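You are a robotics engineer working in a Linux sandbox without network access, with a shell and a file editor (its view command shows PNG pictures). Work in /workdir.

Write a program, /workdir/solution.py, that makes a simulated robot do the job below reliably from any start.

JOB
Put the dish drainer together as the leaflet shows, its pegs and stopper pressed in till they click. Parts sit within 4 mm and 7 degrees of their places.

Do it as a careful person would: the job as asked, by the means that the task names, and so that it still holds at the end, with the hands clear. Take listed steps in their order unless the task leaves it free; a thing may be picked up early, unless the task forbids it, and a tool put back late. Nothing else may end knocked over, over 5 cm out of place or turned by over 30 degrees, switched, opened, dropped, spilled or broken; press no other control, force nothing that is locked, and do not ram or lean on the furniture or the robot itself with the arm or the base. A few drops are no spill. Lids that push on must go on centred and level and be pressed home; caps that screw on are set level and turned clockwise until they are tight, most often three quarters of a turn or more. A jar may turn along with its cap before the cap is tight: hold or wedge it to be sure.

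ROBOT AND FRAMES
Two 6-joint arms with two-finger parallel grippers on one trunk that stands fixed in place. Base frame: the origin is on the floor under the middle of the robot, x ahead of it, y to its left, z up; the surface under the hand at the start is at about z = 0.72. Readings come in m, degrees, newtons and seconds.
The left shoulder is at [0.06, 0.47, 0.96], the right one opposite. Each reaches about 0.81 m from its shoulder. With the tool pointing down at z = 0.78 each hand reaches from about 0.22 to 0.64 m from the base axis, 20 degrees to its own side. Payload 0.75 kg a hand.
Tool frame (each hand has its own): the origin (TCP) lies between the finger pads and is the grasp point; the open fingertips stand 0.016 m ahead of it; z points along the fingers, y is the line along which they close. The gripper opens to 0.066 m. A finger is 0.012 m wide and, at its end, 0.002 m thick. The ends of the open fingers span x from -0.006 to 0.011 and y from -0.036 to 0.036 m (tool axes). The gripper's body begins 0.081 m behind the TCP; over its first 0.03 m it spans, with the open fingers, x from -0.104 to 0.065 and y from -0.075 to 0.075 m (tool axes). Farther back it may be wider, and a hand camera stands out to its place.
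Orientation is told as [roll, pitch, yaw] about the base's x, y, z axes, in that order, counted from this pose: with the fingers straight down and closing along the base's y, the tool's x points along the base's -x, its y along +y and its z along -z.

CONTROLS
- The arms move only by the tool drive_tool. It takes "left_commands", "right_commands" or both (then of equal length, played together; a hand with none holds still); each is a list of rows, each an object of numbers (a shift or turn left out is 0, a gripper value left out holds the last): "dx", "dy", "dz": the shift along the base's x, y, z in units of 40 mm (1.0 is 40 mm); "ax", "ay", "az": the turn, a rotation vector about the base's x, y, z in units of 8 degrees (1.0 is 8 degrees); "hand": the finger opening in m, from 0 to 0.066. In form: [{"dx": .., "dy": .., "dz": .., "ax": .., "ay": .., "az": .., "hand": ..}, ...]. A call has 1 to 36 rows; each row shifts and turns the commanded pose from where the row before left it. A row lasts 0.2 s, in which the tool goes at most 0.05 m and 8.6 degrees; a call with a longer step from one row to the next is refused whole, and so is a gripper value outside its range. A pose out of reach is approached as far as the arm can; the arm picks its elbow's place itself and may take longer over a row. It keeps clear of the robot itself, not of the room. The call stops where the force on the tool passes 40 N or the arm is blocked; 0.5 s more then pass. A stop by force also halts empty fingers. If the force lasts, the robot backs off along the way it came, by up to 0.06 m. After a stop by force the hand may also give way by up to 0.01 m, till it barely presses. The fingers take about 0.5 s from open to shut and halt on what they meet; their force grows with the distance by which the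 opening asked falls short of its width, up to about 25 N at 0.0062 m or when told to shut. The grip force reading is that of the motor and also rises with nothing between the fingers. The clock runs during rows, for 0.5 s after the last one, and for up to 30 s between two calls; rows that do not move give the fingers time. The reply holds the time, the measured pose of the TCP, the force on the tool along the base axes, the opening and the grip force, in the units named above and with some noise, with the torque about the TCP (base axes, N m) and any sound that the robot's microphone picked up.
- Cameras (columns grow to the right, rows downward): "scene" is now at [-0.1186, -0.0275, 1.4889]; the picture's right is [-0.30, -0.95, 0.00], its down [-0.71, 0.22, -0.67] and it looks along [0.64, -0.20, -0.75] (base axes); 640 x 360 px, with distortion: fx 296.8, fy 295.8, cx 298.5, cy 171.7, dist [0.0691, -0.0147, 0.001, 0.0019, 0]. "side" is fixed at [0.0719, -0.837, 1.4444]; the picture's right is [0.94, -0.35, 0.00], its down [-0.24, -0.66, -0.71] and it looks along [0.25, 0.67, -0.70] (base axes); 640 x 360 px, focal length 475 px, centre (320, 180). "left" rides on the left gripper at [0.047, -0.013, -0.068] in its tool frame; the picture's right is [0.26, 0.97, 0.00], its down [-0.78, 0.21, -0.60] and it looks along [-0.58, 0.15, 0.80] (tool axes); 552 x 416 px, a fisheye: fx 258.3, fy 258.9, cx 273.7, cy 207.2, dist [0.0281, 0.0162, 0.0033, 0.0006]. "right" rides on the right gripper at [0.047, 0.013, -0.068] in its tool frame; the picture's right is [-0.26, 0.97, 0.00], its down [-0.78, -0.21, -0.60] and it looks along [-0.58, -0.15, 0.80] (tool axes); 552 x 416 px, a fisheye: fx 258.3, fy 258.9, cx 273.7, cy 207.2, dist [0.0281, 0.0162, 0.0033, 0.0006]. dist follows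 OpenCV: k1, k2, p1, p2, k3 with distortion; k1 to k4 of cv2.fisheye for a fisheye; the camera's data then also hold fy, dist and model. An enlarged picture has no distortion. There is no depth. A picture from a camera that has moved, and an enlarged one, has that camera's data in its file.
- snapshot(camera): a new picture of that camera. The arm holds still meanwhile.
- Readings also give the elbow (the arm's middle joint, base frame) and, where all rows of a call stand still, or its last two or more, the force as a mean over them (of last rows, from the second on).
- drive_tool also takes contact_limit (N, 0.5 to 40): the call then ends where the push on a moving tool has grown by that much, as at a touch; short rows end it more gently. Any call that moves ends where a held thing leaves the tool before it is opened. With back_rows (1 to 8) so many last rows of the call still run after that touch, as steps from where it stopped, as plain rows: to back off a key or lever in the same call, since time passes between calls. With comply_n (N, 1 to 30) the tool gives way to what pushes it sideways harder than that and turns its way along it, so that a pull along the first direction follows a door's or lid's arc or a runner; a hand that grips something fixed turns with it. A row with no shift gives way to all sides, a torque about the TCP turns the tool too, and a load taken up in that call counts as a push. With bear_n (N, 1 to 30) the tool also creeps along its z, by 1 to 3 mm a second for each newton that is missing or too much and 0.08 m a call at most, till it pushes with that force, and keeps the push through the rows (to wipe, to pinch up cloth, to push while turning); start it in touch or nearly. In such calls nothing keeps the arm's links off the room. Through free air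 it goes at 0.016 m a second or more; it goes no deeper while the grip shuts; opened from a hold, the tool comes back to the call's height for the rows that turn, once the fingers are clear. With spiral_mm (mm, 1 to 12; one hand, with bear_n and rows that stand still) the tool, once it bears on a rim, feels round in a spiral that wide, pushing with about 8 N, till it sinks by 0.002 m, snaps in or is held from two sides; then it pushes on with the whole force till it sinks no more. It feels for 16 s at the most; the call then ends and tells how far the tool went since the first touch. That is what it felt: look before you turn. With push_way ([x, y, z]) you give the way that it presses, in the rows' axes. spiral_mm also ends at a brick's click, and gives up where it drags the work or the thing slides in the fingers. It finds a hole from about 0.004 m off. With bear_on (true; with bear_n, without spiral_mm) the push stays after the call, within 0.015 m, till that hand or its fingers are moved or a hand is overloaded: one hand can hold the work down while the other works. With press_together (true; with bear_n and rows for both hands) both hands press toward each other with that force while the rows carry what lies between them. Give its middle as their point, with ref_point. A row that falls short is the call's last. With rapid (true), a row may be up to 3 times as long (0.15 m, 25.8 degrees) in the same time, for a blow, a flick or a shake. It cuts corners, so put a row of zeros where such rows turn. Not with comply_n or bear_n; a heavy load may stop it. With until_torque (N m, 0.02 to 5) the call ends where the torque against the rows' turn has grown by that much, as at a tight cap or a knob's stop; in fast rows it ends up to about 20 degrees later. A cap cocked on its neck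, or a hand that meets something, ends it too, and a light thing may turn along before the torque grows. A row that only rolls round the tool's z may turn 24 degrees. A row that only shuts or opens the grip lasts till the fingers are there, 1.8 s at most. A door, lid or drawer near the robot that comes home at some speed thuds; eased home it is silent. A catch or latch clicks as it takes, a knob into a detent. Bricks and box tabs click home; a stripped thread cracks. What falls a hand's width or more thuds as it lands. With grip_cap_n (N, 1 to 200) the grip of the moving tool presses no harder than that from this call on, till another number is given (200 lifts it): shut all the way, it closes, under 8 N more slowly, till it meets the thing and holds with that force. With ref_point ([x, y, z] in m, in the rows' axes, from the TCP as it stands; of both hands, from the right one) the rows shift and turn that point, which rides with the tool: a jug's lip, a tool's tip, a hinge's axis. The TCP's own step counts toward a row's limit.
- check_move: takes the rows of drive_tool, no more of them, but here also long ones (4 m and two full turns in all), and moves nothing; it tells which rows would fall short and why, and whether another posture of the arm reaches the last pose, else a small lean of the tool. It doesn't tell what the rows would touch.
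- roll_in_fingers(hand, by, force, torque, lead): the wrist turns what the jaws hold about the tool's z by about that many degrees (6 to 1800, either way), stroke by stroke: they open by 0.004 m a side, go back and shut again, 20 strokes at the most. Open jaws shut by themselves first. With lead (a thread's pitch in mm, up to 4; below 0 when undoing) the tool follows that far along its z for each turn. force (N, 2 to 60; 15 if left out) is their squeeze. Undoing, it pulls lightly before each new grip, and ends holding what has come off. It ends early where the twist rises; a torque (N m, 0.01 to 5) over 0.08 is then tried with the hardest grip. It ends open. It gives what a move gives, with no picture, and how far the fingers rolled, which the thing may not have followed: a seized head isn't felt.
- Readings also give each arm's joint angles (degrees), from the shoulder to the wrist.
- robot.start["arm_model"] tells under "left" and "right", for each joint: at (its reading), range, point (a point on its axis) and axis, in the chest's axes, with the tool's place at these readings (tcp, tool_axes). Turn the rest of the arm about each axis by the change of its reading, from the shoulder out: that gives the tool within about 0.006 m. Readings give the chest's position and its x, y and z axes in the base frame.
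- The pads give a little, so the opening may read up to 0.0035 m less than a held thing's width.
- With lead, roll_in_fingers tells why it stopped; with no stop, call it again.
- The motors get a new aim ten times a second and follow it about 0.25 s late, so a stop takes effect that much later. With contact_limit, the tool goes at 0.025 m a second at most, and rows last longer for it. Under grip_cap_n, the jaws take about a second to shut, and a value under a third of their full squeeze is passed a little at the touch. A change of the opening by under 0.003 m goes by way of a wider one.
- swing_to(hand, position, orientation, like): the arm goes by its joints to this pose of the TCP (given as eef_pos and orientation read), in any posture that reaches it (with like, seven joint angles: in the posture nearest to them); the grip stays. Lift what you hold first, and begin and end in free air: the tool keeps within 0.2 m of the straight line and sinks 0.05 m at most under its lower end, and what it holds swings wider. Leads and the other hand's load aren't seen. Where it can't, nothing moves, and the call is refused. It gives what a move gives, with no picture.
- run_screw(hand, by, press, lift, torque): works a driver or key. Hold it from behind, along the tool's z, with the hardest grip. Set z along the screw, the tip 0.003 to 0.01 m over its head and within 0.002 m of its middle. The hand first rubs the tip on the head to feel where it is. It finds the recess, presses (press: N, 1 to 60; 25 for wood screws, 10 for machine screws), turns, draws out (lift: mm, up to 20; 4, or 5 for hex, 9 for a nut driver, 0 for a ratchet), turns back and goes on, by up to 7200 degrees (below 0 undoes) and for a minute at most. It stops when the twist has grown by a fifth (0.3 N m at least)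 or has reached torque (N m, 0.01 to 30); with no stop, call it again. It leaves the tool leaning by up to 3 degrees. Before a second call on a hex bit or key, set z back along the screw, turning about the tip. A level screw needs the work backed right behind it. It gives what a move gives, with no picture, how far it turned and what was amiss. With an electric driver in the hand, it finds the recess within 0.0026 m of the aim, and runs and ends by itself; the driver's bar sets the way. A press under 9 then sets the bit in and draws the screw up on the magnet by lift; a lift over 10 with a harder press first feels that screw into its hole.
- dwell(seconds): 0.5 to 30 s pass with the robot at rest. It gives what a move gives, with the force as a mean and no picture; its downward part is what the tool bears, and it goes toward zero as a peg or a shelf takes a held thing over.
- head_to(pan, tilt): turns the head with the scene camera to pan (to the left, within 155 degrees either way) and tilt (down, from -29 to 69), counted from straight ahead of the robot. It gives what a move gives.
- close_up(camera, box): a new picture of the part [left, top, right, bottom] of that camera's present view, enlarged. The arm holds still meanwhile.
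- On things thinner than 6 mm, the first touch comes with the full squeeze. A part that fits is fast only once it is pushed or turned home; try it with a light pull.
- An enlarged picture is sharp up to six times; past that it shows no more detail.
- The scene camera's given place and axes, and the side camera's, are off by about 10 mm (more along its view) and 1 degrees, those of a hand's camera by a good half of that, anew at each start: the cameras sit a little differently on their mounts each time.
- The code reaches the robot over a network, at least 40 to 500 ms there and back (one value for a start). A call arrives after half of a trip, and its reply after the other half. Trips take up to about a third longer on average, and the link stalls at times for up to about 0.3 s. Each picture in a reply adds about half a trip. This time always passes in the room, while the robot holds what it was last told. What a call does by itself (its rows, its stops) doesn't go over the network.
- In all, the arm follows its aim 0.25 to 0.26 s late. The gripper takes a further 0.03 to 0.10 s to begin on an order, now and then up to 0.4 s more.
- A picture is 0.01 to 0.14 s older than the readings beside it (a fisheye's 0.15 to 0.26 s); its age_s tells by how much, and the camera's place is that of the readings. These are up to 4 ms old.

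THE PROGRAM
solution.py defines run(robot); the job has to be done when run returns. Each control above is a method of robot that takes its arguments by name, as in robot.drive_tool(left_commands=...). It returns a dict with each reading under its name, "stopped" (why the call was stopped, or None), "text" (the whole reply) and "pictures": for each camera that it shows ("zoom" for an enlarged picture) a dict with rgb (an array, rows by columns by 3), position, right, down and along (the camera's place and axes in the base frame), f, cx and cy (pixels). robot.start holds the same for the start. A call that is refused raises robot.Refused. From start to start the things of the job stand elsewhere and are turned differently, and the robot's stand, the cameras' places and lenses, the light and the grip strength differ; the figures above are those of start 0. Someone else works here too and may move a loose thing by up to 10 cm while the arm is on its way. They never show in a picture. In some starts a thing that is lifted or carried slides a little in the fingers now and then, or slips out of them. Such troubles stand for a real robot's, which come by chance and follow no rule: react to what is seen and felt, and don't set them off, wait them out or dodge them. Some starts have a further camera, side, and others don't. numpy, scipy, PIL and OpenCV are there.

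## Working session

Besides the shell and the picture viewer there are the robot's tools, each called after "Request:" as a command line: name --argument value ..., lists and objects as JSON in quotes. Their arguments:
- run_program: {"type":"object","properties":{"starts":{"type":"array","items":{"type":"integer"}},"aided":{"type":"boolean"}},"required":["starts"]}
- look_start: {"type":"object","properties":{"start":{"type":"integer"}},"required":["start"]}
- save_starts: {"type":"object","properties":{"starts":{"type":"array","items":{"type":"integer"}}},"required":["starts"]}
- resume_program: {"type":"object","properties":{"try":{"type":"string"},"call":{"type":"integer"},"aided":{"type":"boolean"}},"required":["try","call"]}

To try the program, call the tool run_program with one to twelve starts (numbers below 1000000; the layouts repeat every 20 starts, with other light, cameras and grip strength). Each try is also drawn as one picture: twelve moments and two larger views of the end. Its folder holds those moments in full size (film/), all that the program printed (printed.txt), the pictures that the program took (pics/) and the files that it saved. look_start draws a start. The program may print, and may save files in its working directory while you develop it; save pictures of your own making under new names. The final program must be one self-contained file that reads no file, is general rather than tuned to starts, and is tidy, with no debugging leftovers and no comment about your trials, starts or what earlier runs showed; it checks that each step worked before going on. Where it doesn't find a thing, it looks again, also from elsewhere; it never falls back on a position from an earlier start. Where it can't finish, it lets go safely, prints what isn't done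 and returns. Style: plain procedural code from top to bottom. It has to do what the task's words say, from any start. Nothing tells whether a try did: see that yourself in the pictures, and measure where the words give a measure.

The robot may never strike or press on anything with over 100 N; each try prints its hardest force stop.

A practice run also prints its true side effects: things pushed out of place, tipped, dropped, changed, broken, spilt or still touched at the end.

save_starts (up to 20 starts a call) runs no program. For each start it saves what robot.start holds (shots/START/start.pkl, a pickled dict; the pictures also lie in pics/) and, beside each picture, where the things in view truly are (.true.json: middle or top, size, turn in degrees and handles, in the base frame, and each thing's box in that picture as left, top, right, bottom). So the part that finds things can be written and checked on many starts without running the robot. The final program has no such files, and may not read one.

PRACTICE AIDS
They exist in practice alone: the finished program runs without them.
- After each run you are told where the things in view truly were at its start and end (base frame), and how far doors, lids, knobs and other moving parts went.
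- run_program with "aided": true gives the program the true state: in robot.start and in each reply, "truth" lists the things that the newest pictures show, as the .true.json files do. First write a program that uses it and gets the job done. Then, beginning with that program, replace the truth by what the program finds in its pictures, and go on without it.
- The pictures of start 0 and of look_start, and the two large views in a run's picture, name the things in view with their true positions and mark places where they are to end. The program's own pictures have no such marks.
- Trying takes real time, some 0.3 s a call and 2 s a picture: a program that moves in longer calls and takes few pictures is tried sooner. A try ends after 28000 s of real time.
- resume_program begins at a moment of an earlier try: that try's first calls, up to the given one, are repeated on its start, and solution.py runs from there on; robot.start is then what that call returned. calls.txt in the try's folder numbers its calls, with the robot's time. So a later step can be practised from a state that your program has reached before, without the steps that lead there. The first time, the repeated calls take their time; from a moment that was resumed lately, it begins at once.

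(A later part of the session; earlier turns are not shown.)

```bash
cd /workdir && cat src/j_act.py
```

```text
# ---------------------------------------------------------------- handling the parts

DOUBTS = (2.5, 5), (6, 10), (12, 18)
COMFORTABLE_REACH, PULL = .56, 43 * MM


def see(name, cameras, helpers=(), points=None):
    """Looks at a part and at others that help to judge its place, with ever more doubt about any that is amiss.

    Tells whether the part is where it should be, or at least hidden."""
    pics = [take_picture(camera, corners(name, 25 * MM) if points is None else points) for camera in cameras]
    names = [*helpers, name]
    doubts = {n: list(DOUBTS if n in (name, 'tray') else DOUBTS[:1]) for n in names}
    while True:
        amiss = next((n for n, verdict in absorb(pics, names).items() if verdict == 'amiss'), None)
        if amiss is None:
            return True
        if doubts[amiss]:
            step = doubts[amiss].pop(0)
            doubt_part(amiss, *step)
            if PARTS[amiss]['seat'] and 'tray' in names:
                doubt_part('tray', *DOUBTS[0])
        elif amiss == name:
            return False
        elif amiss == 'tray':
            raise Trouble('the tray is not where it was')
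        else:
            names.remove(amiss)


def forget(name):
    PARTS[name].update(known=False, seat=None)
    STATE['surveyed'] = False


def see_loose(name, cameras, helpers=()):
    if not see(name, cameras, helpers):
        if not holder_of(name):
            forget(name)
        raise Trouble(f'the {name} is not where it was')


def is_holding(hand):
    arm = ARMS[hand]
    return arm['opening'] > .8 * MM and -5 * MM < arm['opening'] - arm['grip']['width'] < 3.5 * MM


def see_held(hand, cameras, helpers=(), points=None, slip=(.2, .5)):
    name = ARMS[hand]['holds']
    doubt_part(name, *slip)
    if not is_holding(hand) or not see(name, cameras, helpers, points):
        ARMS[hand]['unsure'] = True
        raise Trouble(f'the {name} has slipped in the {hand} hand')


def set_fingers(hand, opening):
    take_readings(STATE['robot'].drive_tool(**{hand + '_commands': [dict(hand=float(opening)), dict(dz=0), dict(dz=0)]}))


def peck(hand, goal, way, distance, step=2 * MM, free=True):
    """Goes to a pose from some distance along way, so that every joint takes up its play before the end."""
    start = shifted(goal, way * distance)
    path = straight_line(hand, start, goal, step)
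    change = path[-1] - joints_for(hand, start)
    slack = np.where(change > 0, 1, -1) * np.maximum(.35 * DEG - abs(change), 0)
    first = joints_for(hand, start) - slack
    clear = joints_for(hand, shifted(tool_pose(hand), way * max(0, (start - tool_pose(hand))[:3, 3] @ way)))
    path = path - np.outer(np.clip(1 - np.arange(1, len(path) + 1) / (.5 * len(path)), 0, 1), slack)
    follow(hand, np.vstack([(ARMS[hand]['q'] + clear) / 2, clear, first, first, path]), free=free)


def neighbours(name):
    """The two nearest parts that stand close to this one."""
    cloud = apply(place(name), SHAPES[kind_of(name)]['cloud'])
    gaps = [(clearance(SHAPES[kind_of(n)], apply(inv(place(n)), cloud), .1).min(), n)
            for n, part in PARTS.items() if n not in (name, 'tray') and part['known']]
    return [n for gap, n in sorted(gaps)[:2] if gap < .08]


def pick_up(hand, name, grip, spin):
    """Takes a part from where it stands, or from the other hand."""
    arm, giver = ARMS[hand], holder_of(name)

    def target():
        return place(name) @ spin @ grip['T']

    if not giver:
        make_way(hand, [target(), backed(target(), BACK)])
    arm['failed'].append(joints_for(hand, target()))
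    arm['grip'] = grip
    travel(hand, backed(target(), BACK), grip['opening'])
    see_loose(name, [hand, giver or 'scene'], neighbours(name))
    if hand_gap(hand, target(), grip['opening'], obstacles(hand, name)) < -2 * MM:
        raise Trouble(f'there is no room to take the {name} this way')
    glide(hand, backed(target(), 22 * MM))
    see_loose(name, [hand])
    for _ in range(4):
        peck(hand, target(), -target()[:3, 2], 20 * MM, 4 * MM)
        see_loose(name, [hand])
        miss = difference(tool_pose(hand), target())
        if np.linalg.norm(miss[:3]) < 2 * MM and np.linalg.norm(miss[3:]) < 2.5 * DEG:
            break
    in_hand, rise = inv(tool_pose(hand)) @ place(name) @ spin, lift_height(name)
    set_fingers(hand, 0)
    if not is_holding(hand):
        doubt_part(name, *DOUBTS[1])
        raise Trouble(f'the {hand} hand has missed the {name}')
    if giver:
        set_fingers(giver, ARMS[giver]['grip']['opening'])
        ARMS[giver]['holds'] = None
    arm.update(holds=name, unsure=False)
    believe(name, shifted(in_hand, -EY * apply(in_hand, grip['point'])[1]), np.zeros((6, 6)))
    doubt_part(name, 1, 2.5)
    if giver:
        glide(giver, backed(tool_pose(giver), BACK), 6 * MM)
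    else:
        glide(hand, raised(tool_pose(hand), rise), 4 * MM)
    see_held(hand, [hand])
    arm['failed'].pop()
    STATE['snapped'] = False


def let_go(hand):
    arm = ARMS[hand]
    name, T = arm['holds'], place(arm['holds'])
    set_fingers(hand, arm['grip']['opening'])
    arm['holds'] = None
    believe(name, T, part_spread(kind_of(name), T, 1.2, 2))


def put_down(hand, T):
    """Sets the held part down at a free place."""
    name = ARMS[hand]['holds']
    make_way(hand, [T @ inv(VALUES[name]), raised(T, .08) @ inv(VALUES[name])])
    travel(hand, raised(T, 25 * MM) @ inv(VALUES[name]))
    doubt_part(name, .7, 1.5)
    see(name, [hand, 'scene'])
    glide(hand, raised(T, -2 * MM) @ inv(VALUES[name]), 2.5 * MM, free=False)
    let_go(hand)
    glide(hand, backed(tool_pose(hand), BACK), 6 * MM)
    doubt_part(name, *DOUBTS[0])
    see_loose(name, [hand, 'scene'])


def hand_over(giver, relay):
    name, taker = ARMS[giver]['holds'], OTHER[giver]
    tool = relay['pose'] @ inv(VALUES[name])
    make_way(giver, [tool])
    travel(giver, tool)
    see_held(giver, [giver, 'scene'], slip=(.7, 1.5))
    pick_up(taker, name, relay['grip'], relay['spin'])


def misfit(name, seat):
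    """How far each foot of a part is from where it would be in the seat."""
    kind, T = seat[0], place(name)
    return apply(T, FEET[kind]) - apply(nearest_alike(kind, seat_pose(seat), T), FEET[kind])


def sits_well(name, seat):
    return (np.linalg.norm(misfit(name, seat), axis=1).max() < 3.2 * MM
            and angle(place(name)[:3, 2], seat_pose(seat)[:3, 2]) < 5.5 * DEG)


def tool_over(name, seat, height):
    """The pose of the tool that has the held part this high over its place in the seat."""
    return raised(nearest_alike(seat[0], seat_pose(seat), place(name)), height) @ inv(VALUES[name])


def push(hand, goal, force):
    """Goes to a pose nearby, and bears straight down with about this force if it is held up."""
    start, q = ARMS[hand]['q'], joints_for(hand, goal)
    step = q - start - jacobian(hand, q)[2] * force / STIFFNESS
    way = np.sign(step) * (abs(step) > .1 * DEG)
    rows = 4 + int(np.linalg.norm(difference(goal, tool_pose(hand))[:3]) / (2.5 * MM))
    send(hand, [start + step * min(1, k / rows) + lead(hand, q, way) for k in range(1, rows + 3)])


def press_home(hand, name, seat):
    """Takes a part that has found its way in down to the bottom, pressing harder only where it sticks."""
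    clicks, force, step = seat[0] in ROUND, 1.0, 4 * MM
    while force < (18 if clicks else 7) and not (clicks and STATE['snapped']):
        height = misfit(name, seat)[:, 2].mean()
        push(hand, tool_over(name, seat, max(height - step, -1.5 * MM)), force)
        sunk = height - misfit(name, seat)[:, 2].mean()
        if height - sunk < 1.5 * MM and force > 2 and not clicks:
            break
        if sunk < 1.5 * MM or height - sunk < 1.5 * MM:
            force += 2
        step = np.clip(2 * sunk, 2.5 * MM, 5 * MM if clicks else 16 * MM)
    send(hand, [ARMS[hand]['q'] + lead(hand, ARMS[hand]['q'], 0)] * 2)
    doubt_part('tray', .3, .5)


def draw_tray_nearer(hand, name):
    """Slides a tray that stands too far off along the board, by the rail that has just gone in."""
    start, way = tool_pose(hand), -EX * (PULL + VALUES['tray'][0, 3])
    glide(hand, shifted(start, way), 2 * MM, free=False)
    VALUES['tray'] = shifted(VALUES['tray'], (tool_pose(hand) - start)[:3, 3] * [1, 1, 0])
    doubt_part('tray', 4, 6)


def insert(hand, name, seat, goal):
    """Brings the held part to its seat, finds the way in under the cameras' eyes, and presses it home."""
    kind, arm, helpers = seat[0], ARMS[hand], ['tray', *bearers(seat)]
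    depth, hover = DEPTHS[kind], raised(goal, DEPTHS[kind] + HOVER) @ inv(VALUES[name])

    def round_feet(size):
        return np.vstack([box(p, size) for p in apply(raised(seat_pose(seat), depth + 4 * MM), FEET[kind])])

    def have_a_look(*slip):
        see_held(hand, cameras, helpers, np.vstack([corners(name, 8 * MM), round_feet((.06, .06, .03))]), *slip)

    def is_in():
        return misfit(name, seat)[:, 2].max() < depth - 2.8 * MM

    cameras = [hand, 'scene'] + [OTHER[hand]] * watch(OTHER[hand], round_feet((.02, .02, .004)), hover)
    arm['failed'].append(joints_for(hand, hover))
    travel(hand, hover)
    have_a_look((.7, 1.5))
    peck(hand, tool_over(name, seat, depth + 4 * MM), EZ, 8 * MM)
    have_a_look()
    for attempt in range(12):
        peck(hand, tool_over(name, seat, depth - 5 * MM), EZ, 11 * MM, 1.5 * MM, False)
        if is_in() or attempt % 2:
            have_a_look()
        if is_in():
            break
    else:
        raise Trouble(f'the {name} does not find its way in')
    for _ in range(2):
        press_home(hand, name, seat)
        have_a_look((1, 1.5))
        if STATE['snapped'] or kind not in ROUND and misfit(name, seat)[:, 2].max() < 2 * MM:
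            break
    if seat == ('rail', 0) and -VALUES['robot'][0, 3] > COMFORTABLE_REACH and sits_well(name, seat):
        draw_tray_nearer(hand, name)
        have_a_look((1, 1.5))
    leave_in_seat(hand, name, seat, cameras)
    arm['failed'].pop()


def leave_in_seat(hand, name, seat, cameras):
    """Lets go of a part, and notes it as seated if it has clicked or is seen to sit well."""
    def note_seated(T):
        PARTS[name]['seat'] = seat
        believe(name, inv(VALUES['tray']) @ T, part_spread(seat[0], T, .4, .6))

    let_go(hand)
    if seat[0] in ROUND and STATE['snapped']:
        note_seated(seat_pose(seat))
    glide(hand, backed(tool_pose(hand), BACK), 6 * MM)
    if not PARTS[name]['seat']:
        see_loose(name, cameras, ['tray', *bearers(seat)])
        if not sits_well(name, seat) or seat[0] in ROUND and misfit(name, seat)[0, 2] > .8 * MM:
            raise Trouble(f'the {name} does not sit well')
        note_seated(place(name))
```

```bash
cd /workdir && cat src/e_arm.py
```

```text
# ---------------------------------------------------------------- the arms

HANDS = 'left', 'right'
OTHER = dict(left='right', right='left')
SIDE = dict(left=1, right=-1)
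UPPER_ARM, KINK, FOREARM_LENGTH, HAND_LENGTH = np.hypot(.0595, .3), np.arctan2(.0595, .3), .3, .1998
LOWEST = np.array([-120, -70, 25, -140, 12, -168]) * DEG
HIGHEST = np.array([120, 67, 162, 140, 118, 168]) * DEG
STIFFNESS = np.array([43, 265, 227, 10, 37, 10.])
DOWN = np.diag([-1., 1, -1])
WIDE = 66 * MM

STATE = {}
ARMS = {hand: {} for hand in HANDS}


def about(axis, a):
    """Rotation matrices about the x (0), y (1) or z (2) axis."""
    R = np.zeros((*np.shape(a), 3, 3))
    i, j = (axis + 1) % 3, (axis + 2) % 3
    R[..., axis, axis] = 1
    R[..., i, i] = R[..., j, j] = np.cos(a)
    R[..., j, i] = np.sin(a)
    R[..., i, j] = -np.sin(a)
    return R


def shoulder(hand):
    return np.array([.06, .47 * SIDE[hand], .96])


def chain(hand, q):
    """In the robot's frame: the tool's pose, the forearm's pose, and a point and the axis of each joint."""
    waist = about(2, q[0])
    upper = waist @ about(1, q[1])
    fore = upper @ about(1, q[2]) @ about(2, q[3])
    tool = fore @ about(1, q[4]) @ about(2, q[5])
    root = shoulder(hand)
    elbow = root + upper @ [.0595, 0, .3]
    wrist = elbow + fore[:, 2] * FOREARM_LENGTH
    return (pose(wrist + tool[:, 2] * HAND_LENGTH, tool), pose(elbow, fore),
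            np.array([root, root, elbow, wrist, wrist, wrist]),
            np.array([EZ, waist[:, 1], waist[:, 1], fore[:, 2], fore[:, 1], tool[:, 2]]))


def jacobian(hand, q):
    T, _, points, axes = chain(hand, q)
    return np.vstack([np.cross(axes, T[:3, 3] - points).T, axes.T])


def solve_joints(hand, T):
    """Joint angles for poses in the robot's frame; out of reach, the elbow comes out straight."""
    w = T[..., :3, 3] - T[..., :3, 2] * HAND_LENGTH - shoulder(hand)
    c = ((w ** 2).sum(-1) - UPPER_ARM ** 2 - FOREARM_LENGTH ** 2) / (2 * UPPER_ARM * FOREARM_LENGTH)
    bend = np.arccos(np.clip(c, -1, 1))
    waist = np.arctan2(w[..., 1], w[..., 0])
    upper = (np.arctan2(np.hypot(w[..., 0], w[..., 1]), w[..., 2])
             - np.arctan2(FOREARM_LENGTH * np.sin(bend), UPPER_ARM + FOREARM_LENGTH * np.cos(bend)))
    M = about(1, -upper - bend) @ about(2, -waist) @ T[..., :3, :3]
    return np.stack([waist, upper - KINK, bend + KINK, np.arctan2(M[..., 1, 2], M[..., 0, 2]),
                     np.arccos(np.clip(M[..., 2, 2], -1, 1)), np.arctan2(M[..., 2, 1], -M[..., 2, 0])], -1)


def loads(hand, q):
    """The torque of the arm's own weight at each joint."""
    T, _, points, axes = chain(hand, q)
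    masses = (points[2], 1.0, 2), (points[3], 1.0, 3), (T[:3, 3], .3, 6)
    torque = np.zeros(6)
    for point, mass, n in masses:
        lever = point - points[:n]
        torque[:n] += 9.81 * mass * (axes[:n, 1] * lever[:, 0] - axes[:n, 0] * lever[:, 1])
    return torque


def lead(hand, q, way):
    """How far each joint's aim must lie from q, for it to rest there (way 0) or to move up to it (1, -1)."""
    load = loads(hand, q)
    friction = np.array([.18, .52, .02, .15, .19, .17]) + np.array([0, .08, .1, .4, .2, 0]) * abs(load)
    up, down = ARMS[hand]['learnt']
    return ((friction * way - np.array([0, .175, .12, .6, .28, 0]) * load) * DEG
            + (up + down) / 2 + way * (up - down) / 2)


def read_pose(reply, hand):
    roll, pitch, yaw = np.radians(reply[hand + '_orientation'])
    return pose(reply[hand + '_eef_pos'], about(2, yaw) @ about(1, pitch) @ about(0, roll) @ DOWN)


def take_readings(reply):
    """Notes each arm's joint angles, made finer by the reading of its pose, its opening, and any click."""
    for hand in HANDS:
        q = np.radians(np.delete(reply[hand + '_joint angles'], 2))
        q[[0, 3, 5]] *= -SIDE[hand]
        weight = np.r_[[1 / (.1 * MM)] * 3, [1 / (.1 * DEG)] * 3]
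        A = np.vstack([jacobian(hand, q) * weight[:, None], np.eye(6) / (.05 * DEG)])
        miss = difference(read_pose(reply, hand), chain(hand, q)[0])
        q += np.linalg.lstsq(A, np.r_[miss * weight, np.zeros(6)], rcond=None)[0]
        ARMS[hand].update(q=q, opening=reply[hand + '_gripper_width'])
    STATE['snapped'] = STATE.get('snapped') or 'snap' in str(reply.get('heard'))
    return reply


def swing(hand, q):
    """Goes through free air by the robot's own means, after which the commanded pose is known."""
    aim = chain(hand, q + lead(hand, q, 0))[0]
    R = aim[:3, :3] @ DOWN
    angles = np.degrees([np.arctan2(R[2, 1], R[2, 2]), -np.arcsin(R[2, 0]), np.arctan2(R[1, 0], R[0, 0])])
    like = np.degrees(np.insert(q * np.where([1, 0, 0, 1, 0, 1], -SIDE[hand], 1), 2, 0))
    take_readings(STATE['robot'].swing_to(hand=hand, position=aim[:3, 3].tolist(), orientation=angles.tolist(),
                                          like=like.tolist()))
    ARMS[hand].update(aim=aim, aim_known=True)


def send(hand, aims, opening=None):
    """Commands these joint angles, a row each. The fingers narrow at the start, or widen at the end."""
    arm, rows, poses = ARMS[hand], [], [ARMS[hand]['aim']]
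    for q in aims:
        step = difference(chain(hand, q)[0], poses[-1])
        n = int(max(np.linalg.norm(step[:3]) / .048, np.linalg.norm(step[3:]) / (8.3 * DEG))) + 1
        for _ in range(n):
            values = np.r_[step[:3] / .04, step[3:] / (8 * DEG)] / n
            rows.append(dict(zip(('dx', 'dy', 'dz', 'ax', 'ay', 'az'), values.tolist())))
            poses.append(nudged(poses[-1], step / n))
    if opening is not None:
        rows[0 if opening < arm['opening'] else max(0, len(rows) - 5)]['hand'] = float(opening)
    for i in range(0, len(rows), 36):
        reply = take_readings(STATE['robot'].drive_tool(**{hand + '_commands': rows[i:i + 36]}))
        arm['aim'] = poses[min(i + 36, len(rows))]
        if reply['stopped']:
            arm.update(aim=chain(hand, arm['q'] + lead(hand, arm['q'], 0))[0], aim_known=False)
            raise Trouble(f"the {hand} arm was stopped: {reply['stopped']}")


def follow(hand, path, opening=None, free=True):
    """Drives the joints along a path, making up for sag and friction, and leaves them at ease."""
    arm = ARMS[hand]
    steps = np.diff(np.vstack([arm['q'], path]), axis=0)
    ways = np.sign(steps) * (abs(steps).sum(0) > .05 * DEG)
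    aims = [q + lead(hand, q, way) for q, way in zip(path, ways)]
    send(hand, aims + aims[-1:] * 3 + [path[-1] + lead(hand, path[-1], 0)], opening)
    miss = path[-1] - arm['q']
    if free and arm['aim_known'] and abs(miss).max() < 1.5 * DEG:
        arm['learnt'] += .35 * np.clip(miss, -.4 * DEG, .4 * DEG) * [ways[-1] > 0, ways[-1] < 0]


def joint_line(hand, a, b, pace=1.0):
    """Rows of joint angles from a to b that start and end gently."""
    tools = [chain(hand, a + (b - a) * t)[0] for t in np.linspace(0, 1, 7)]
    steps = np.array([difference(u, v) for u, v in zip(tools, tools[1:])])
    rows = max(np.linalg.norm(steps[:, :3], axis=1).max() * 6 / .03,
               np.linalg.norm(steps[:, 3:], axis=1).max() * 6 / (6.5 * DEG), abs(b - a).max() / (7 * DEG))
    speed = np.ones(int(rows / pace) + 3)
    speed[[0, -1]], speed[[1, -2]] = .25, .65
    return a + (b - a) * (np.cumsum(speed) / speed.sum())[:, None]
```

```bash
cd /workdir && cat src/f_belief.py src/g_find.py
```

```text
# ---------------------------------------------------------------- what the program believes
# The poses of the robot, its cameras and the parts, and the errors of the arms' readings, are
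# the unknowns of one Kalman filter that every picture corrects.

VALUES, SLOTS, PARTS, FIXTURES = {}, {}, {}, []
DRIFT = np.array([.25, .25, .3, .5, .5, .5]) * DEG


def pose_spread(shift, turn, lever=(0, 0, 0)):
    """The root of a pose's covariance, where it turns about a point at lever from its origin."""
    root = spread(np.broadcast_to(shift, 3) * MM, np.broadcast_to(turn, 3) * DEG)
    root[:3] += np.cross(lever, root[3:].T).T
    return root


def doubt(name, root):
    STATE['cov'][SLOTS[name], SLOTS[name]] += root @ root.T


def believe(name, value, root):
    """Sets an unknown afresh."""
    if name not in SLOTS:
        cov = STATE.get('cov', np.zeros((0, 0)))
        SLOTS[name] = slice(len(cov), len(cov) + len(root))
        STATE['cov'] = np.pad(cov, (0, len(root)))
    VALUES[name] = value
    STATE['cov'][SLOTS[name]] = STATE['cov'][:, SLOTS[name]] = 0
    doubt(name, root)


def corrected(x):
    values = dict(VALUES)
    for name, slot in SLOTS.items():
        if x[slot].any():
            values[name] = nudged(values[name], x[slot]) if values[name].ndim == 2 else values[name] + x[slot]
    return values


def start_beliefs(start):
    take_readings(start)
    believe('robot', np.eye(4), pose_spread(0, 0))
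    believe('tray', np.eye(4), pose_spread(0, 0))
    believe('scene camera', np.eye(4), pose_spread(12, 1.2))
    for hand in HANDS:
        mount = inv(chain(hand, ARMS[hand]['q'])[0]) @ camera_pose(start['pictures'][hand])
        ARMS[hand].update(mount=mount, learnt=np.zeros((2, 6)), looked=ARMS[hand]['q'], holds=None, grip=None,
                          unsure=False, failed=[], calibrated=False, aim_known=False)
        believe(hand + ' camera', mount, pose_spread(4.5, .6))
        believe(hand + ' tool', np.eye(4), pose_spread(3, 1.2))
        believe(hand + ' joints', np.zeros(12), spread(np.array([1.2, 1, 1.2, 3, 2.5, 2.5, 0, .08, .15, 1.5, 1.5, 0]) * DEG))
        believe(hand + ' drift', np.zeros(6), spread(DRIFT))


def joint_errors(hand, q, values):
    joints = values[hand + ' joints']
    return joints[:6] + joints[6:] * loads(hand, q) + values[hand + ' drift']


def arm_poses(hand, q=None, values=VALUES):
    """Where the tool and the forearm truly are when the joints read q."""
    q = ARMS[hand]['q'] if q is None else q
    tool, forearm = chain(hand, q + joint_errors(hand, q, values))[:2]
    return values['robot'] @ tool @ values[hand + ' tool'], values['robot'] @ forearm


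def tool_pose(hand, q=None):
    return arm_poses(hand, q)[0]


def joints_for(hand, T):
    """The readings at which the tool truly is at T; of many poses at once, less exactly."""
    true = solve_joints(hand, inv(VALUES['robot']) @ T @ inv(VALUES[hand + ' tool']))
    if true.ndim > 1:
        return true - joint_errors(hand, ARMS[hand]['q'], VALUES)
    return true - joint_errors(hand, true - joint_errors(hand, true, VALUES), VALUES)


def holder_of(name):
    return next((hand for hand in HANDS if ARMS[hand]['holds'] == name), None)


def place(name, values=VALUES):
    """A part's pose in the world. Its unknown is its pose in the hand that holds it, or on the tray once seated."""
    hand = holder_of(name)
    if hand:
        return arm_poses(hand, values=values)[0] @ values[name]
    return values['tray'] @ values[name] if PARTS[name]['seat'] else values[name]


def ground_gap(points, far=.03):
    """How far the nearest of these points is from the table, the board, the leaflet and the tray's floor."""
    return min(clearance(SURROUNDINGS, points, far).min(), clearance(TRAY_FLOOR, apply(inv(VALUES['tray']), points), far).min())


def hand_bodies(hand, tool, opening):
    bodies = {f'{hand} finger {side}': (FINGERS[side], tool @ pose(EY * side * opening / 2)) for side in (1, -1)}
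    return {**bodies, hand + ' palm': (PALMS[hand], tool)}


def world(values=VALUES):
    """The pose of each camera, and the shape and pose of each body."""
    cameras = dict(scene=values['robot'] @ STATE['head'] @ values['scene camera'])
    bodies = dict(board=(BOARD, np.eye(4)), platform=(PLATFORM, values['robot']))
    bodies.update({f'holder {i}': fixture for i, fixture in enumerate(FIXTURES)})
    bodies.update({name: (SHAPES[part['kind']], place(name, values)) for name, part in PARTS.items() if part['known']})
    for hand in HANDS:
        tool, forearm = arm_poses(hand, values=values)
        cameras[hand] = tool @ values[hand + ' camera']
        bodies.update(hand_bodies(hand, tool, ARMS[hand]['opening']))
        bodies[hand + ' forearm'] = FOREARM, forearm
    return cameras, bodies


def let_time_pass():
    """The readings' errors change as the joints move, and no picture is quite exact."""
    for hand in HANDS:
        arm, slot = ARMS[hand], SLOTS[hand + ' drift']
        moved = abs(arm['q'] - arm['looked'])
        kept = np.exp(-(moved + .25 * moved.max()) / (20 * DEG))
        VALUES[hand + ' drift'] = VALUES[hand + ' drift'] * kept
        STATE['cov'][slot] *= kept[:, None]
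        STATE['cov'][:, slot] *= kept
        doubt(hand + ' drift', spread(np.hypot(DRIFT * np.sqrt(1 - kept ** 2), .01 * DEG)))
        doubt(hand + ' camera', pose_spread(.03, .02))
        arm['looked'] = arm['q']
    doubt('scene camera', pose_spread(.03, .003))


def take_picture(camera, points=None):
    """A picture of a camera, enlarged round the given points of the world."""
    full = STATE['robot'].start['pictures'][camera]
    size = np.array(full['rgb'].shape[1::-1])
    low, high = np.zeros(2), size
    if points is not None:
        uv = np.clip(project(full, apply(inv(world()[0][camera]), points)), 0, size)
        half = np.clip(np.ptp(uv, axis=0) / 2 + 5, size / 12, size / 2)
        middle = np.clip((uv.min(0) + uv.max(0)) / 2, half, size - half)
        low, high = middle - half, middle + half
    if camera != 'scene' and ((high - low) / size).max() > .7:
        pic = STATE['robot'].snapshot(camera=camera)['pictures'][camera]
    else:
        frame = [int(v) for v in (*low, *high)]
        pic = STATE['robot'].close_up(camera=camera, box=frame)['pictures']['zoom']
    if camera != 'scene':
        ARMS[camera]['q'] = solve_joints(camera, camera_pose(pic) @ inv(ARMS[camera]['mount']))
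    return dict(pic, camera=camera)


def setting(pics, names):
    """The scene as a function of the unknowns, and the root of that share of their covariance which shows in it."""
    def scene(x):
        cameras, bodies = world(corrected(x))
        return ([cameras[pic['camera']] for pic in pics],
                [bodies[name] for name in names] + [body for name, body in bodies.items() if name not in names])

    def poses(x):
        cameras, bodies = scene(x)
        return [inv(camera) @ T for camera in cameras for _, T in bodies[:len(names)]]

    cov = STATE['cov']
    now = poses(np.zeros(len(cov)))
    H = np.zeros((6 * len(now), len(cov)))
    hands = {pic['camera'] for pic in pics} | {holder_of(name) for name in names}
    for name, slot in SLOTS.items():
        if name in ('robot', 'tray', *names) or name.split()[0] in hands:
            for i in range(slot.start, slot.stop):
                moved = poses(1e-5 * (np.arange(len(cov)) == i))
                H[:, i] = np.concatenate([difference(a, b) for a, b in zip(moved, now)]) / 1e-5
    H *= np.tile([1, 1, 1, .1, .1, .1], len(now))[:, None]
    variances, axes = np.linalg.eigh(H @ cov @ H.T)
    keep = variances > (.02 * MM) ** 2
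    return scene, cov @ H.T @ axes[:, keep] / np.sqrt(variances[keep])


def match(pics, names):
    """Fits the named bodies to the pictures: close by, by a search, and one after the other, till it goes well."""
    scene, root = setting(pics, names)
    wanted = list(range(len(names)))

    def one_by_one():
        x, narrowed = np.zeros(len(root)), root
        for k in wanted:
            for i, pic in enumerate(pics):
                def single(dx):
                    cameras, bodies = scene(x + dx)
                    return cameras[i:i + 1], bodies
                step = fit([pic], single, narrowed, [k])
                if step['share'][0] > .5 and step['good'][0] > 25:
                    x, narrowed = x + step['x'], step['root']
        return x

    def goes_well(result):
        return all(t['good'].mean() > (.45 if names[t['thing']] == 'tray' else .62) or len(t['good']) < 40
                   for t in result['terms']) and result['odd'] < 4 and result['share'].min() > .55

    best = fit(pics, scene, root, wanted, False)
    if not goes_well(best) or best['share'].max() < .8:
        best = max(best, fit(pics, scene, root, wanted), key=lambda r: r['good'].sum())
    if not goes_well(best) and len(pics) * len(names) > 1:
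        best = max(best, fit(pics, scene, root, wanted, False, one_by_one()), key=lambda r: r['good'].sum())
    return dict(best, before=root)


def accept(result):
    VALUES.update(corrected(result['x']))
    cov = STATE['cov'] - result['before'] @ result['before'].T + result['root'] @ result['root'].T
    STATE['cov'] = (cov + cov.T) / 2


def absorb(pics, names):
    """Corrects the beliefs by the pictures, unless a body in plain view isn't where it should be.

    Gives for each name whether the body was 'seen', 'hidden' or 'amiss'."""
    let_time_pass()
    verdict = dict.fromkeys(names, 'hidden')
    while names:
        result = match(pics, names)
        merit = result['share'] * np.minimum(1, result['good'] / 20)
        worst = merit.argmin()
        if merit[worst] >= .5:
            accept(result)
            return {**verdict, **dict.fromkeys(names, 'seen')}
        if result['seen'][worst] > (120 if names[worst] == 'tray' else 45):
            return {**verdict, names[worst]: 'amiss'}
        names = [name for name in names if name != names[worst]]
    return verdict


# ---------------------------------------------------------------- finding the parts

KIT = dict(peg=3, divider=1, cup=1, hoop=6, rail=2, stopper=1)
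ROUND = 'stopper', 'peg'
TEAL_PARTS = 'stopper', 'peg', 'cup'
REFUTED = {kind: [] for kind in KIT}
COARSENESS = dict(cup=8, rail=8, divider=4, peg=4, hoop=4, stopper=2)

# The tilts (about its x and y, in degrees) at which each kind of part can rest; the first is upright.
RESTS = dict(cup=[(0, 0), (90, 0), (0, 90), (180, 0)], rail=[(0, 0), (0, 90)], divider=[(0, 0), (0, 90)],
             peg=[(0, 0), (90, 0)], hoop=[(0, 0), (90, 0)], stopper=[(0, 0), (47, 0), (113, 0)])


def kind_of(name):
    return PARTS[name]['kind']


def corners(name, margin=0.0):
    """The corners of a box round a part."""
    body = SHAPES[kind_of(name)]
    return apply(place(name), box(body['middle'], np.ptp(body['points'], axis=0) + 2 * margin))


def part_spread(kind, T, shift, turn, point=None):
    """Doubt about a part's pose T, which turns about a point of the part.

    A round part's spin doesn't matter, and the tray stays flat on the board."""
    shifts = np.broadcast_to(shift, 3) * [1, 1, kind != 'tray']
    turns = np.broadcast_to(turn, 3) * ([0, 0, .3] if kind == 'tray' else [1, 1, kind not in ROUND])
    return np.kron(np.eye(2), T[:3, :3]) @ pose_spread(shifts, turns, SHAPES[kind]['middle'] if point is None else point)


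def doubt_part(name, shift, turn):
    """A part may have moved; if it is held, it turns about the finger pads."""
    pads = apply(inv(VALUES[name]), EZ * 8 * MM) if holder_of(name) else None
    doubt(name, part_spread(kind_of(name), VALUES[name], shift, turn, pads))


def resting_poses(kind, tilt, step):
    """A part at rest over the origin, turned by steps that move its ends about so far."""
    body, R = SHAPES[kind], rot(np.multiply([*tilt, 0], DEG))
    points, middle = body['points'] @ R.T, R @ body['middle']
    span = 2 * np.pi if any(tilt) else 0 if kind in ROUND else np.pi
    n = int(span * np.linalg.norm((points - middle)[:, :2], axis=1).max() / step) + 1
    return [turned(EZ * span * k / n) @ pose(-np.r_[middle[:2], points[:, 2].min()], R) for k in range(n)]


def with_holder(kind, T, body=None):
    """A part's body, and the holder without which it could not stand up."""
    return [(body or SHAPES[kind], T)] + ([(HOLDERS[kind], T)] if kind in HOLDERS and T[2, 2] > .95 else [])


def shows_teal(pic, camera, spot):
    uv = project(pic, apply(inv(camera), box(spot + [0, 0, .06], (.14, .14, .12))))
    (left, top), (right, bottom) = (np.clip(v, 0, 1e4).astype(int) for v in (uv.min(0), uv.max(0)))
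    return (hues(smoothed(pic)[top:bottom:2, left:right:2])[1] > .12).sum() > 10


def likely_poses(pic, kind, body, poses, spots, shrink):
    """The best shifts of these poses in a square round each spot, by their match of edges, best first."""
    camera, found = world()[0][pic['camera']], []
    n = 160 // shrink + 1
    steps = np.stack(np.meshgrid(*[np.linspace(-.07, .07, n)] * 2), -1).reshape(-1, 2)
    motions = view_motions(lambda x: ([camera], [(None, pose([*x, 0]))]), 2, [0])
    for spot in spots:
        if kind in TEAL_PARTS and not shows_teal(pic, camera, spot):
            continue
        for T in poses:
            terms = edge_terms([pic], [camera], with_holder(kind, shifted(T, spot), body), motions, 50)
            if terms and len(terms[0]['uv']) >= 25:
                score = (map_scores(terms[0], steps, shrink) / len(terms[0]['uv'])).reshape(n, n)
                score -= .7 * cv2.blur(score, (n // 3, n // 3))
                peaks = np.flatnonzero(score == cv2.dilate(score, np.ones((5, 5))))
                found += [(score.flat[k], T, spot + [*steps[k], 0]) for k in peaks[np.argsort(-score.flat[peaks])[:4]]]
    return (shifted(T, d) for _, T, d in sorted(found, key=lambda row: -row[0]))


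def lowered(kind, T, eye):
    """The pose moved along the line of sight till the part rests on the table, the board or the tray."""
    ray = apply(T, SHAPES[kind]['middle']) - eye
    for height in np.arange(TABLE, FLOOR + MM, MM):
        U = shifted(T, ray * height / ray[2])
        if ground_gap(apply(U, SHAPES[kind]['cloud'])) > -.7 * MM:
            break
    return U


def over_tray(points):
    return (abs(apply(inv(VALUES['tray']), points)[:, :2]) < [.11, .16]).all(1).any()


def inner_points(kind):
    return thinned(SHAPES[kind]['cloud'], 150) * .8 + SHAPES[kind]['middle'] * .2


def overlaps(kind, T, bodies):
    cloud = apply(T, inner_points(kind))
    return any((clearance(body, apply(inv(U), cloud)) < 0).mean() > .15 for body, U in bodies if body is not BOARD)


def count_near(kind, T, poses):
    """How many of these poses look nearly the same as T."""
    body = SHAPES[kind]
    points = box(body['middle'], (0, 0, .06) if kind in ROUND else .06)
    both = apply(T, points), apply(T @ turned(EZ * np.pi), points)
    return sum(min(np.linalg.norm(p - apply(U, points), axis=1).max() for p in both) < 12 * MM for U in poses)


def hues_at(pic, uv):
    return hues(cv2.remap(smoothed(pic), uv[None].astype(np.float32), None, cv2.INTER_LINEAR)[0])


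def colour_share(pic, camera, kind, T, others):
    """The share of a part's visible surface that has the colour of its kind."""
    points = apply(T, surface([box((0, 0, 113 * MM), 9 * MM)], 3 * MM) if kind == 'peg' else inner_points(kind))
    points = points[in_picture(pic, project(pic, apply(inv(camera), points)))]
    for other, U in others:
        points = points[~blocked(other, apply(inv(U), camera[:3, 3]), apply(inv(U), points), .98, 0)]
    if len(points) < 15:
        return 0
    total, teal, yellow = hues_at(pic, project(pic, apply(inv(camera), points)))
    yellow, even = yellow - STATE['white'], abs(total / np.median(total) - 1) < .15
    return np.mean(dict(hoop=1, divider=even & (teal < .08) & (yellow < .22), rail=yellow > .07).get(kind, teal > .08))


def contrast_share(camera, kind, T, term):
    """How well what shows in and round an outline tells this kind of part from others."""
    marked = is_mark(term['rows'])
    inside, outside = (hues_at(term['pic'], term['uv'] + d * term['normal']) for d in (2, -3))
    if kind == 'hoop':
        level = abs(term['rows'][:, 3:6] @ T[2, :3]) < .6
        apart = inside[0] < .9 * outside[0] if over_tray(T[None, :3, 3]) else inside[2] < outside[2] - .025
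        return apart[level].sum() / max(level.sum(), 1)
    if kind == 'divider' and T[2, 2] > .95:
        feet = [apply(inv(camera) @ T, np.linspace([x, -20, 8], [x, 20, 8], 9) * MM) for x in (-10, 10)]
        darkest = np.min([hues_at(term['pic'], project(term['pic'], foot))[0] for foot in feet], 0)
        return term['good'].mean() * (1 + (darkest < .7 * np.median(inside[0])).mean()) / 2
    if kind == 'rail':
        return term['good'][marked].mean() if marked.sum() > 12 else .5
    fitting = (outside[1][term['kind'] == TEAL] < .08 if kind in ('cup', 'stopper') else term['good'][term['kind'] != TEAL])
    return fitting.sum() / max(len(fitting), 1)


def tried_pose(pic, kind, T):
    """How well a part fits the picture near this pose, and its fitted pose; no merit at all where it can't be."""
    cameras, bodies = world()
    camera, own, others = cameras[pic['camera']], with_holder(kind, T), [*bodies.values(), (LEAFLET, np.eye(4))]
    below = apply(T, SHAPES[kind]['middle']) * [1, 1, 0] + [0, 0, 2 * TABLE]
    if (len(own) > 1 and (over_tray(apply(T, own[1][0]['points'])) or T[2, 3] < TABLE / 2)
            or clearance(SURROUNDINGS, below[None])[0] > 0 or colour_share(pic, camera, kind, T, own[1:] + others) < .55
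            or overlaps(kind, T, others) or len(visible_samples(pic, camera, own + others, 0, 100)) < 35):
        return 0, T
    root = part_spread(kind, T, 4, (1, 1, 4) if len(own) > 1 else 7)
    root[2] *= .1 if len(own) > 1 else .5
    result = fit([pic], lambda x: ([camera], with_holder(kind, nudged(T, x), DETAILED.get(kind)) + others), root, [0])
    if not result['terms']:
        return 0, T
    T = nudged(T, result['x'])
    if overlaps(kind, T, others) or count_near(kind, T, [U for body, U in others if body is SHAPES[kind]]):
        return 0, T
    colours = colour_share(pic, camera, kind, T, with_holder(kind, T)[1:] + others)
    edges = result['share'][0] * min(1, result['good'][0] / 40)
    return np.sqrt(edges * colours * contrast_share(camera, kind, T, result['terms'][0])) + .01, T


def missing(kind):
    return [name for name, part in PARTS.items() if part['kind'] == kind and not part['known']]


def loose_parts(*kinds):
    return [name for name, part in PARTS.items()
            if part['kind'] in kinds and part['known'] and not part['seat'] and not holder_of(name)]


def note_part(name, T, pic):
    """From one side only, a loose part's distance is less sure than its direction."""
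    kind = kind_of(name)
    upright = len(with_holder(kind, T)) > 1
    ray = np.r_[unit(T[:3, 3] - world()[0][pic['camera']][:3, 3]), 0, 0, 0] * (3 if upright else 7) * MM
    shift = 2 if pic['camera'] == 'scene' else 5
    believe(name, T, np.c_[part_spread(kind, T, shift, 1.2 if upright else 3.5), ray])
    PARTS[name].update(known=True, seat=None)
    if upright and not count_near(kind, T, [U for body, U in FIXTURES if body is HOLDERS[kind]]):
        FIXTURES.append((HOLDERS[kind], pose(T[:3, 3] * [1, 1, 0], turn_between(T[:3, 2], EZ) @ T[:3, :3])))


def note_if_likely(pic, kind, T, least):
    """Notes a part near this pose if it ranks high enough; a pose that a closer look has refuted ranks lower."""
    merit, T = tried_pose(pic, kind, T)
    rank = merit - .12 * count_near(kind, T, REFUTED[kind])
    if merit > .63 and rank > least:
        note_part(missing(kind)[0], T, pic)
    return rank, T


def search_for(pic, kind, tilts, spots):
    """Looks round these spots for missing parts of one kind. Notes clear matches, and gives the others."""
    shrink, eye, doubtful, tried = COARSENESS[kind], world()[0][pic['camera']][:3, 3], [], []
    for body, tilt in product(SOUGHT[kind], tilts):
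        enough = len(doubtful) + 12 + 2 * len(missing(kind))
        poses = resting_poses(kind, tilt, 1.5 * shrink * MM) if missing(kind) else []
        for T in islice(likely_poses(pic, kind, body, poses, spots, shrink), 400):
            if not missing(kind) or len(doubtful) >= enough:
                break
            T = lowered(kind, T, eye)
            if not any(np.linalg.norm(difference(T, U) * [1, 1, 1, .05, .05, .05]) < 8 * MM for U in tried):
                rank, U = note_if_likely(pic, kind, T, .95 if kind == 'stopper' else .86)
                tried += [T, U]
                doubtful += [(rank, kind, U)] * bool(rank > 0)
    return doubtful


def find_parts(pic, spots, fallen):
    """Tall parts first, as they may hide low ones. Doubtful matches are tried again once the clear ones are known."""
    for kinds in ('peg', 'divider', 'cup', 'hoop'), ('rail',), ('stopper',):
        doubtful = [row for kind in kinds
                    for row in search_for(pic, kind, RESTS[kind][:None if fallen or kind == 'stopper' else 1], spots)]
        for least in (.8, .72, .5):
            for rank, kind, T in sorted(doubtful, key=lambda row: -row[0]):
                if missing(kind) and rank > .4:
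                    note_if_likely(pic, kind, T, least)


def table_spots():
    """The middles of squares that cover what the arms can reach of the table."""
    spots = apply(VALUES['robot'], [[x, y, 0] for x in np.arange(.2, .8, .14) for y in np.arange(-.56, .6, .14)])
    return spots * [1, 1, 0]


def survey_picture():
    """A sharp picture of the whole table, put together from enlarged ones of the head camera."""
    view = STATE['robot'].start['pictures']['scene']
    places = [(int(view['cx']) - 262 + 125 * i, int(view['cy']) - 118 + 78 * j) for j in range(3) for i in range(4)]
    tiles = [STATE['robot'].close_up(camera='scene', box=[left, top, left + 149, top + 84]) for left, top in places]
    return dict(mosaic([tile['pictures']['zoom'] for tile in tiles]), camera='scene')


def find_tray(pic):
    """Lays the world's frame where the tray stands."""
    STATE['head'] = camera_pose(pic)
    VALUES['robot'] = pose([0, 0, -.72 + TABLE])
    spots = [spot for spot in table_spots() if .3 < spot[0] < .7 and abs(spot[1]) < .2]
    poses = likely_poses(pic, 'tray', None, [turned(EZ * a * DEG) for a in range(-28, 29, 4)], spots, 8)
    camera = world()[0]['scene']
    results = [(fit([pic], lambda x: ([camera], [(SHAPES['tray'], nudged(T, x))]), pose_spread(8, 2), [0]), T)
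               for T in islice(poses, 6)]
    result, T = max(results, key=lambda row: row[0]['share'][0])
    T = nudged(T, result['x'])
    T = pose(T[:3, 3], turn_between(T[:3, 2], EZ) @ T[:3, :3])
    believe('robot', inv(T) @ VALUES['robot'], pose_spread((10, 10, 2), (.15, .15, 1.5)))
    floor = project(pic, apply(inv(world()[0]['scene']), box((-.028, 0, FLOOR), (.04, .2, 0))))
    STATE['white'] = np.median(hues_at(pic, floor)[2])
    PARTS['tray']['known'] = True
    PARTS['tray']['known'] = absorb([pic], ['tray'])['tray'] == 'seen'
```

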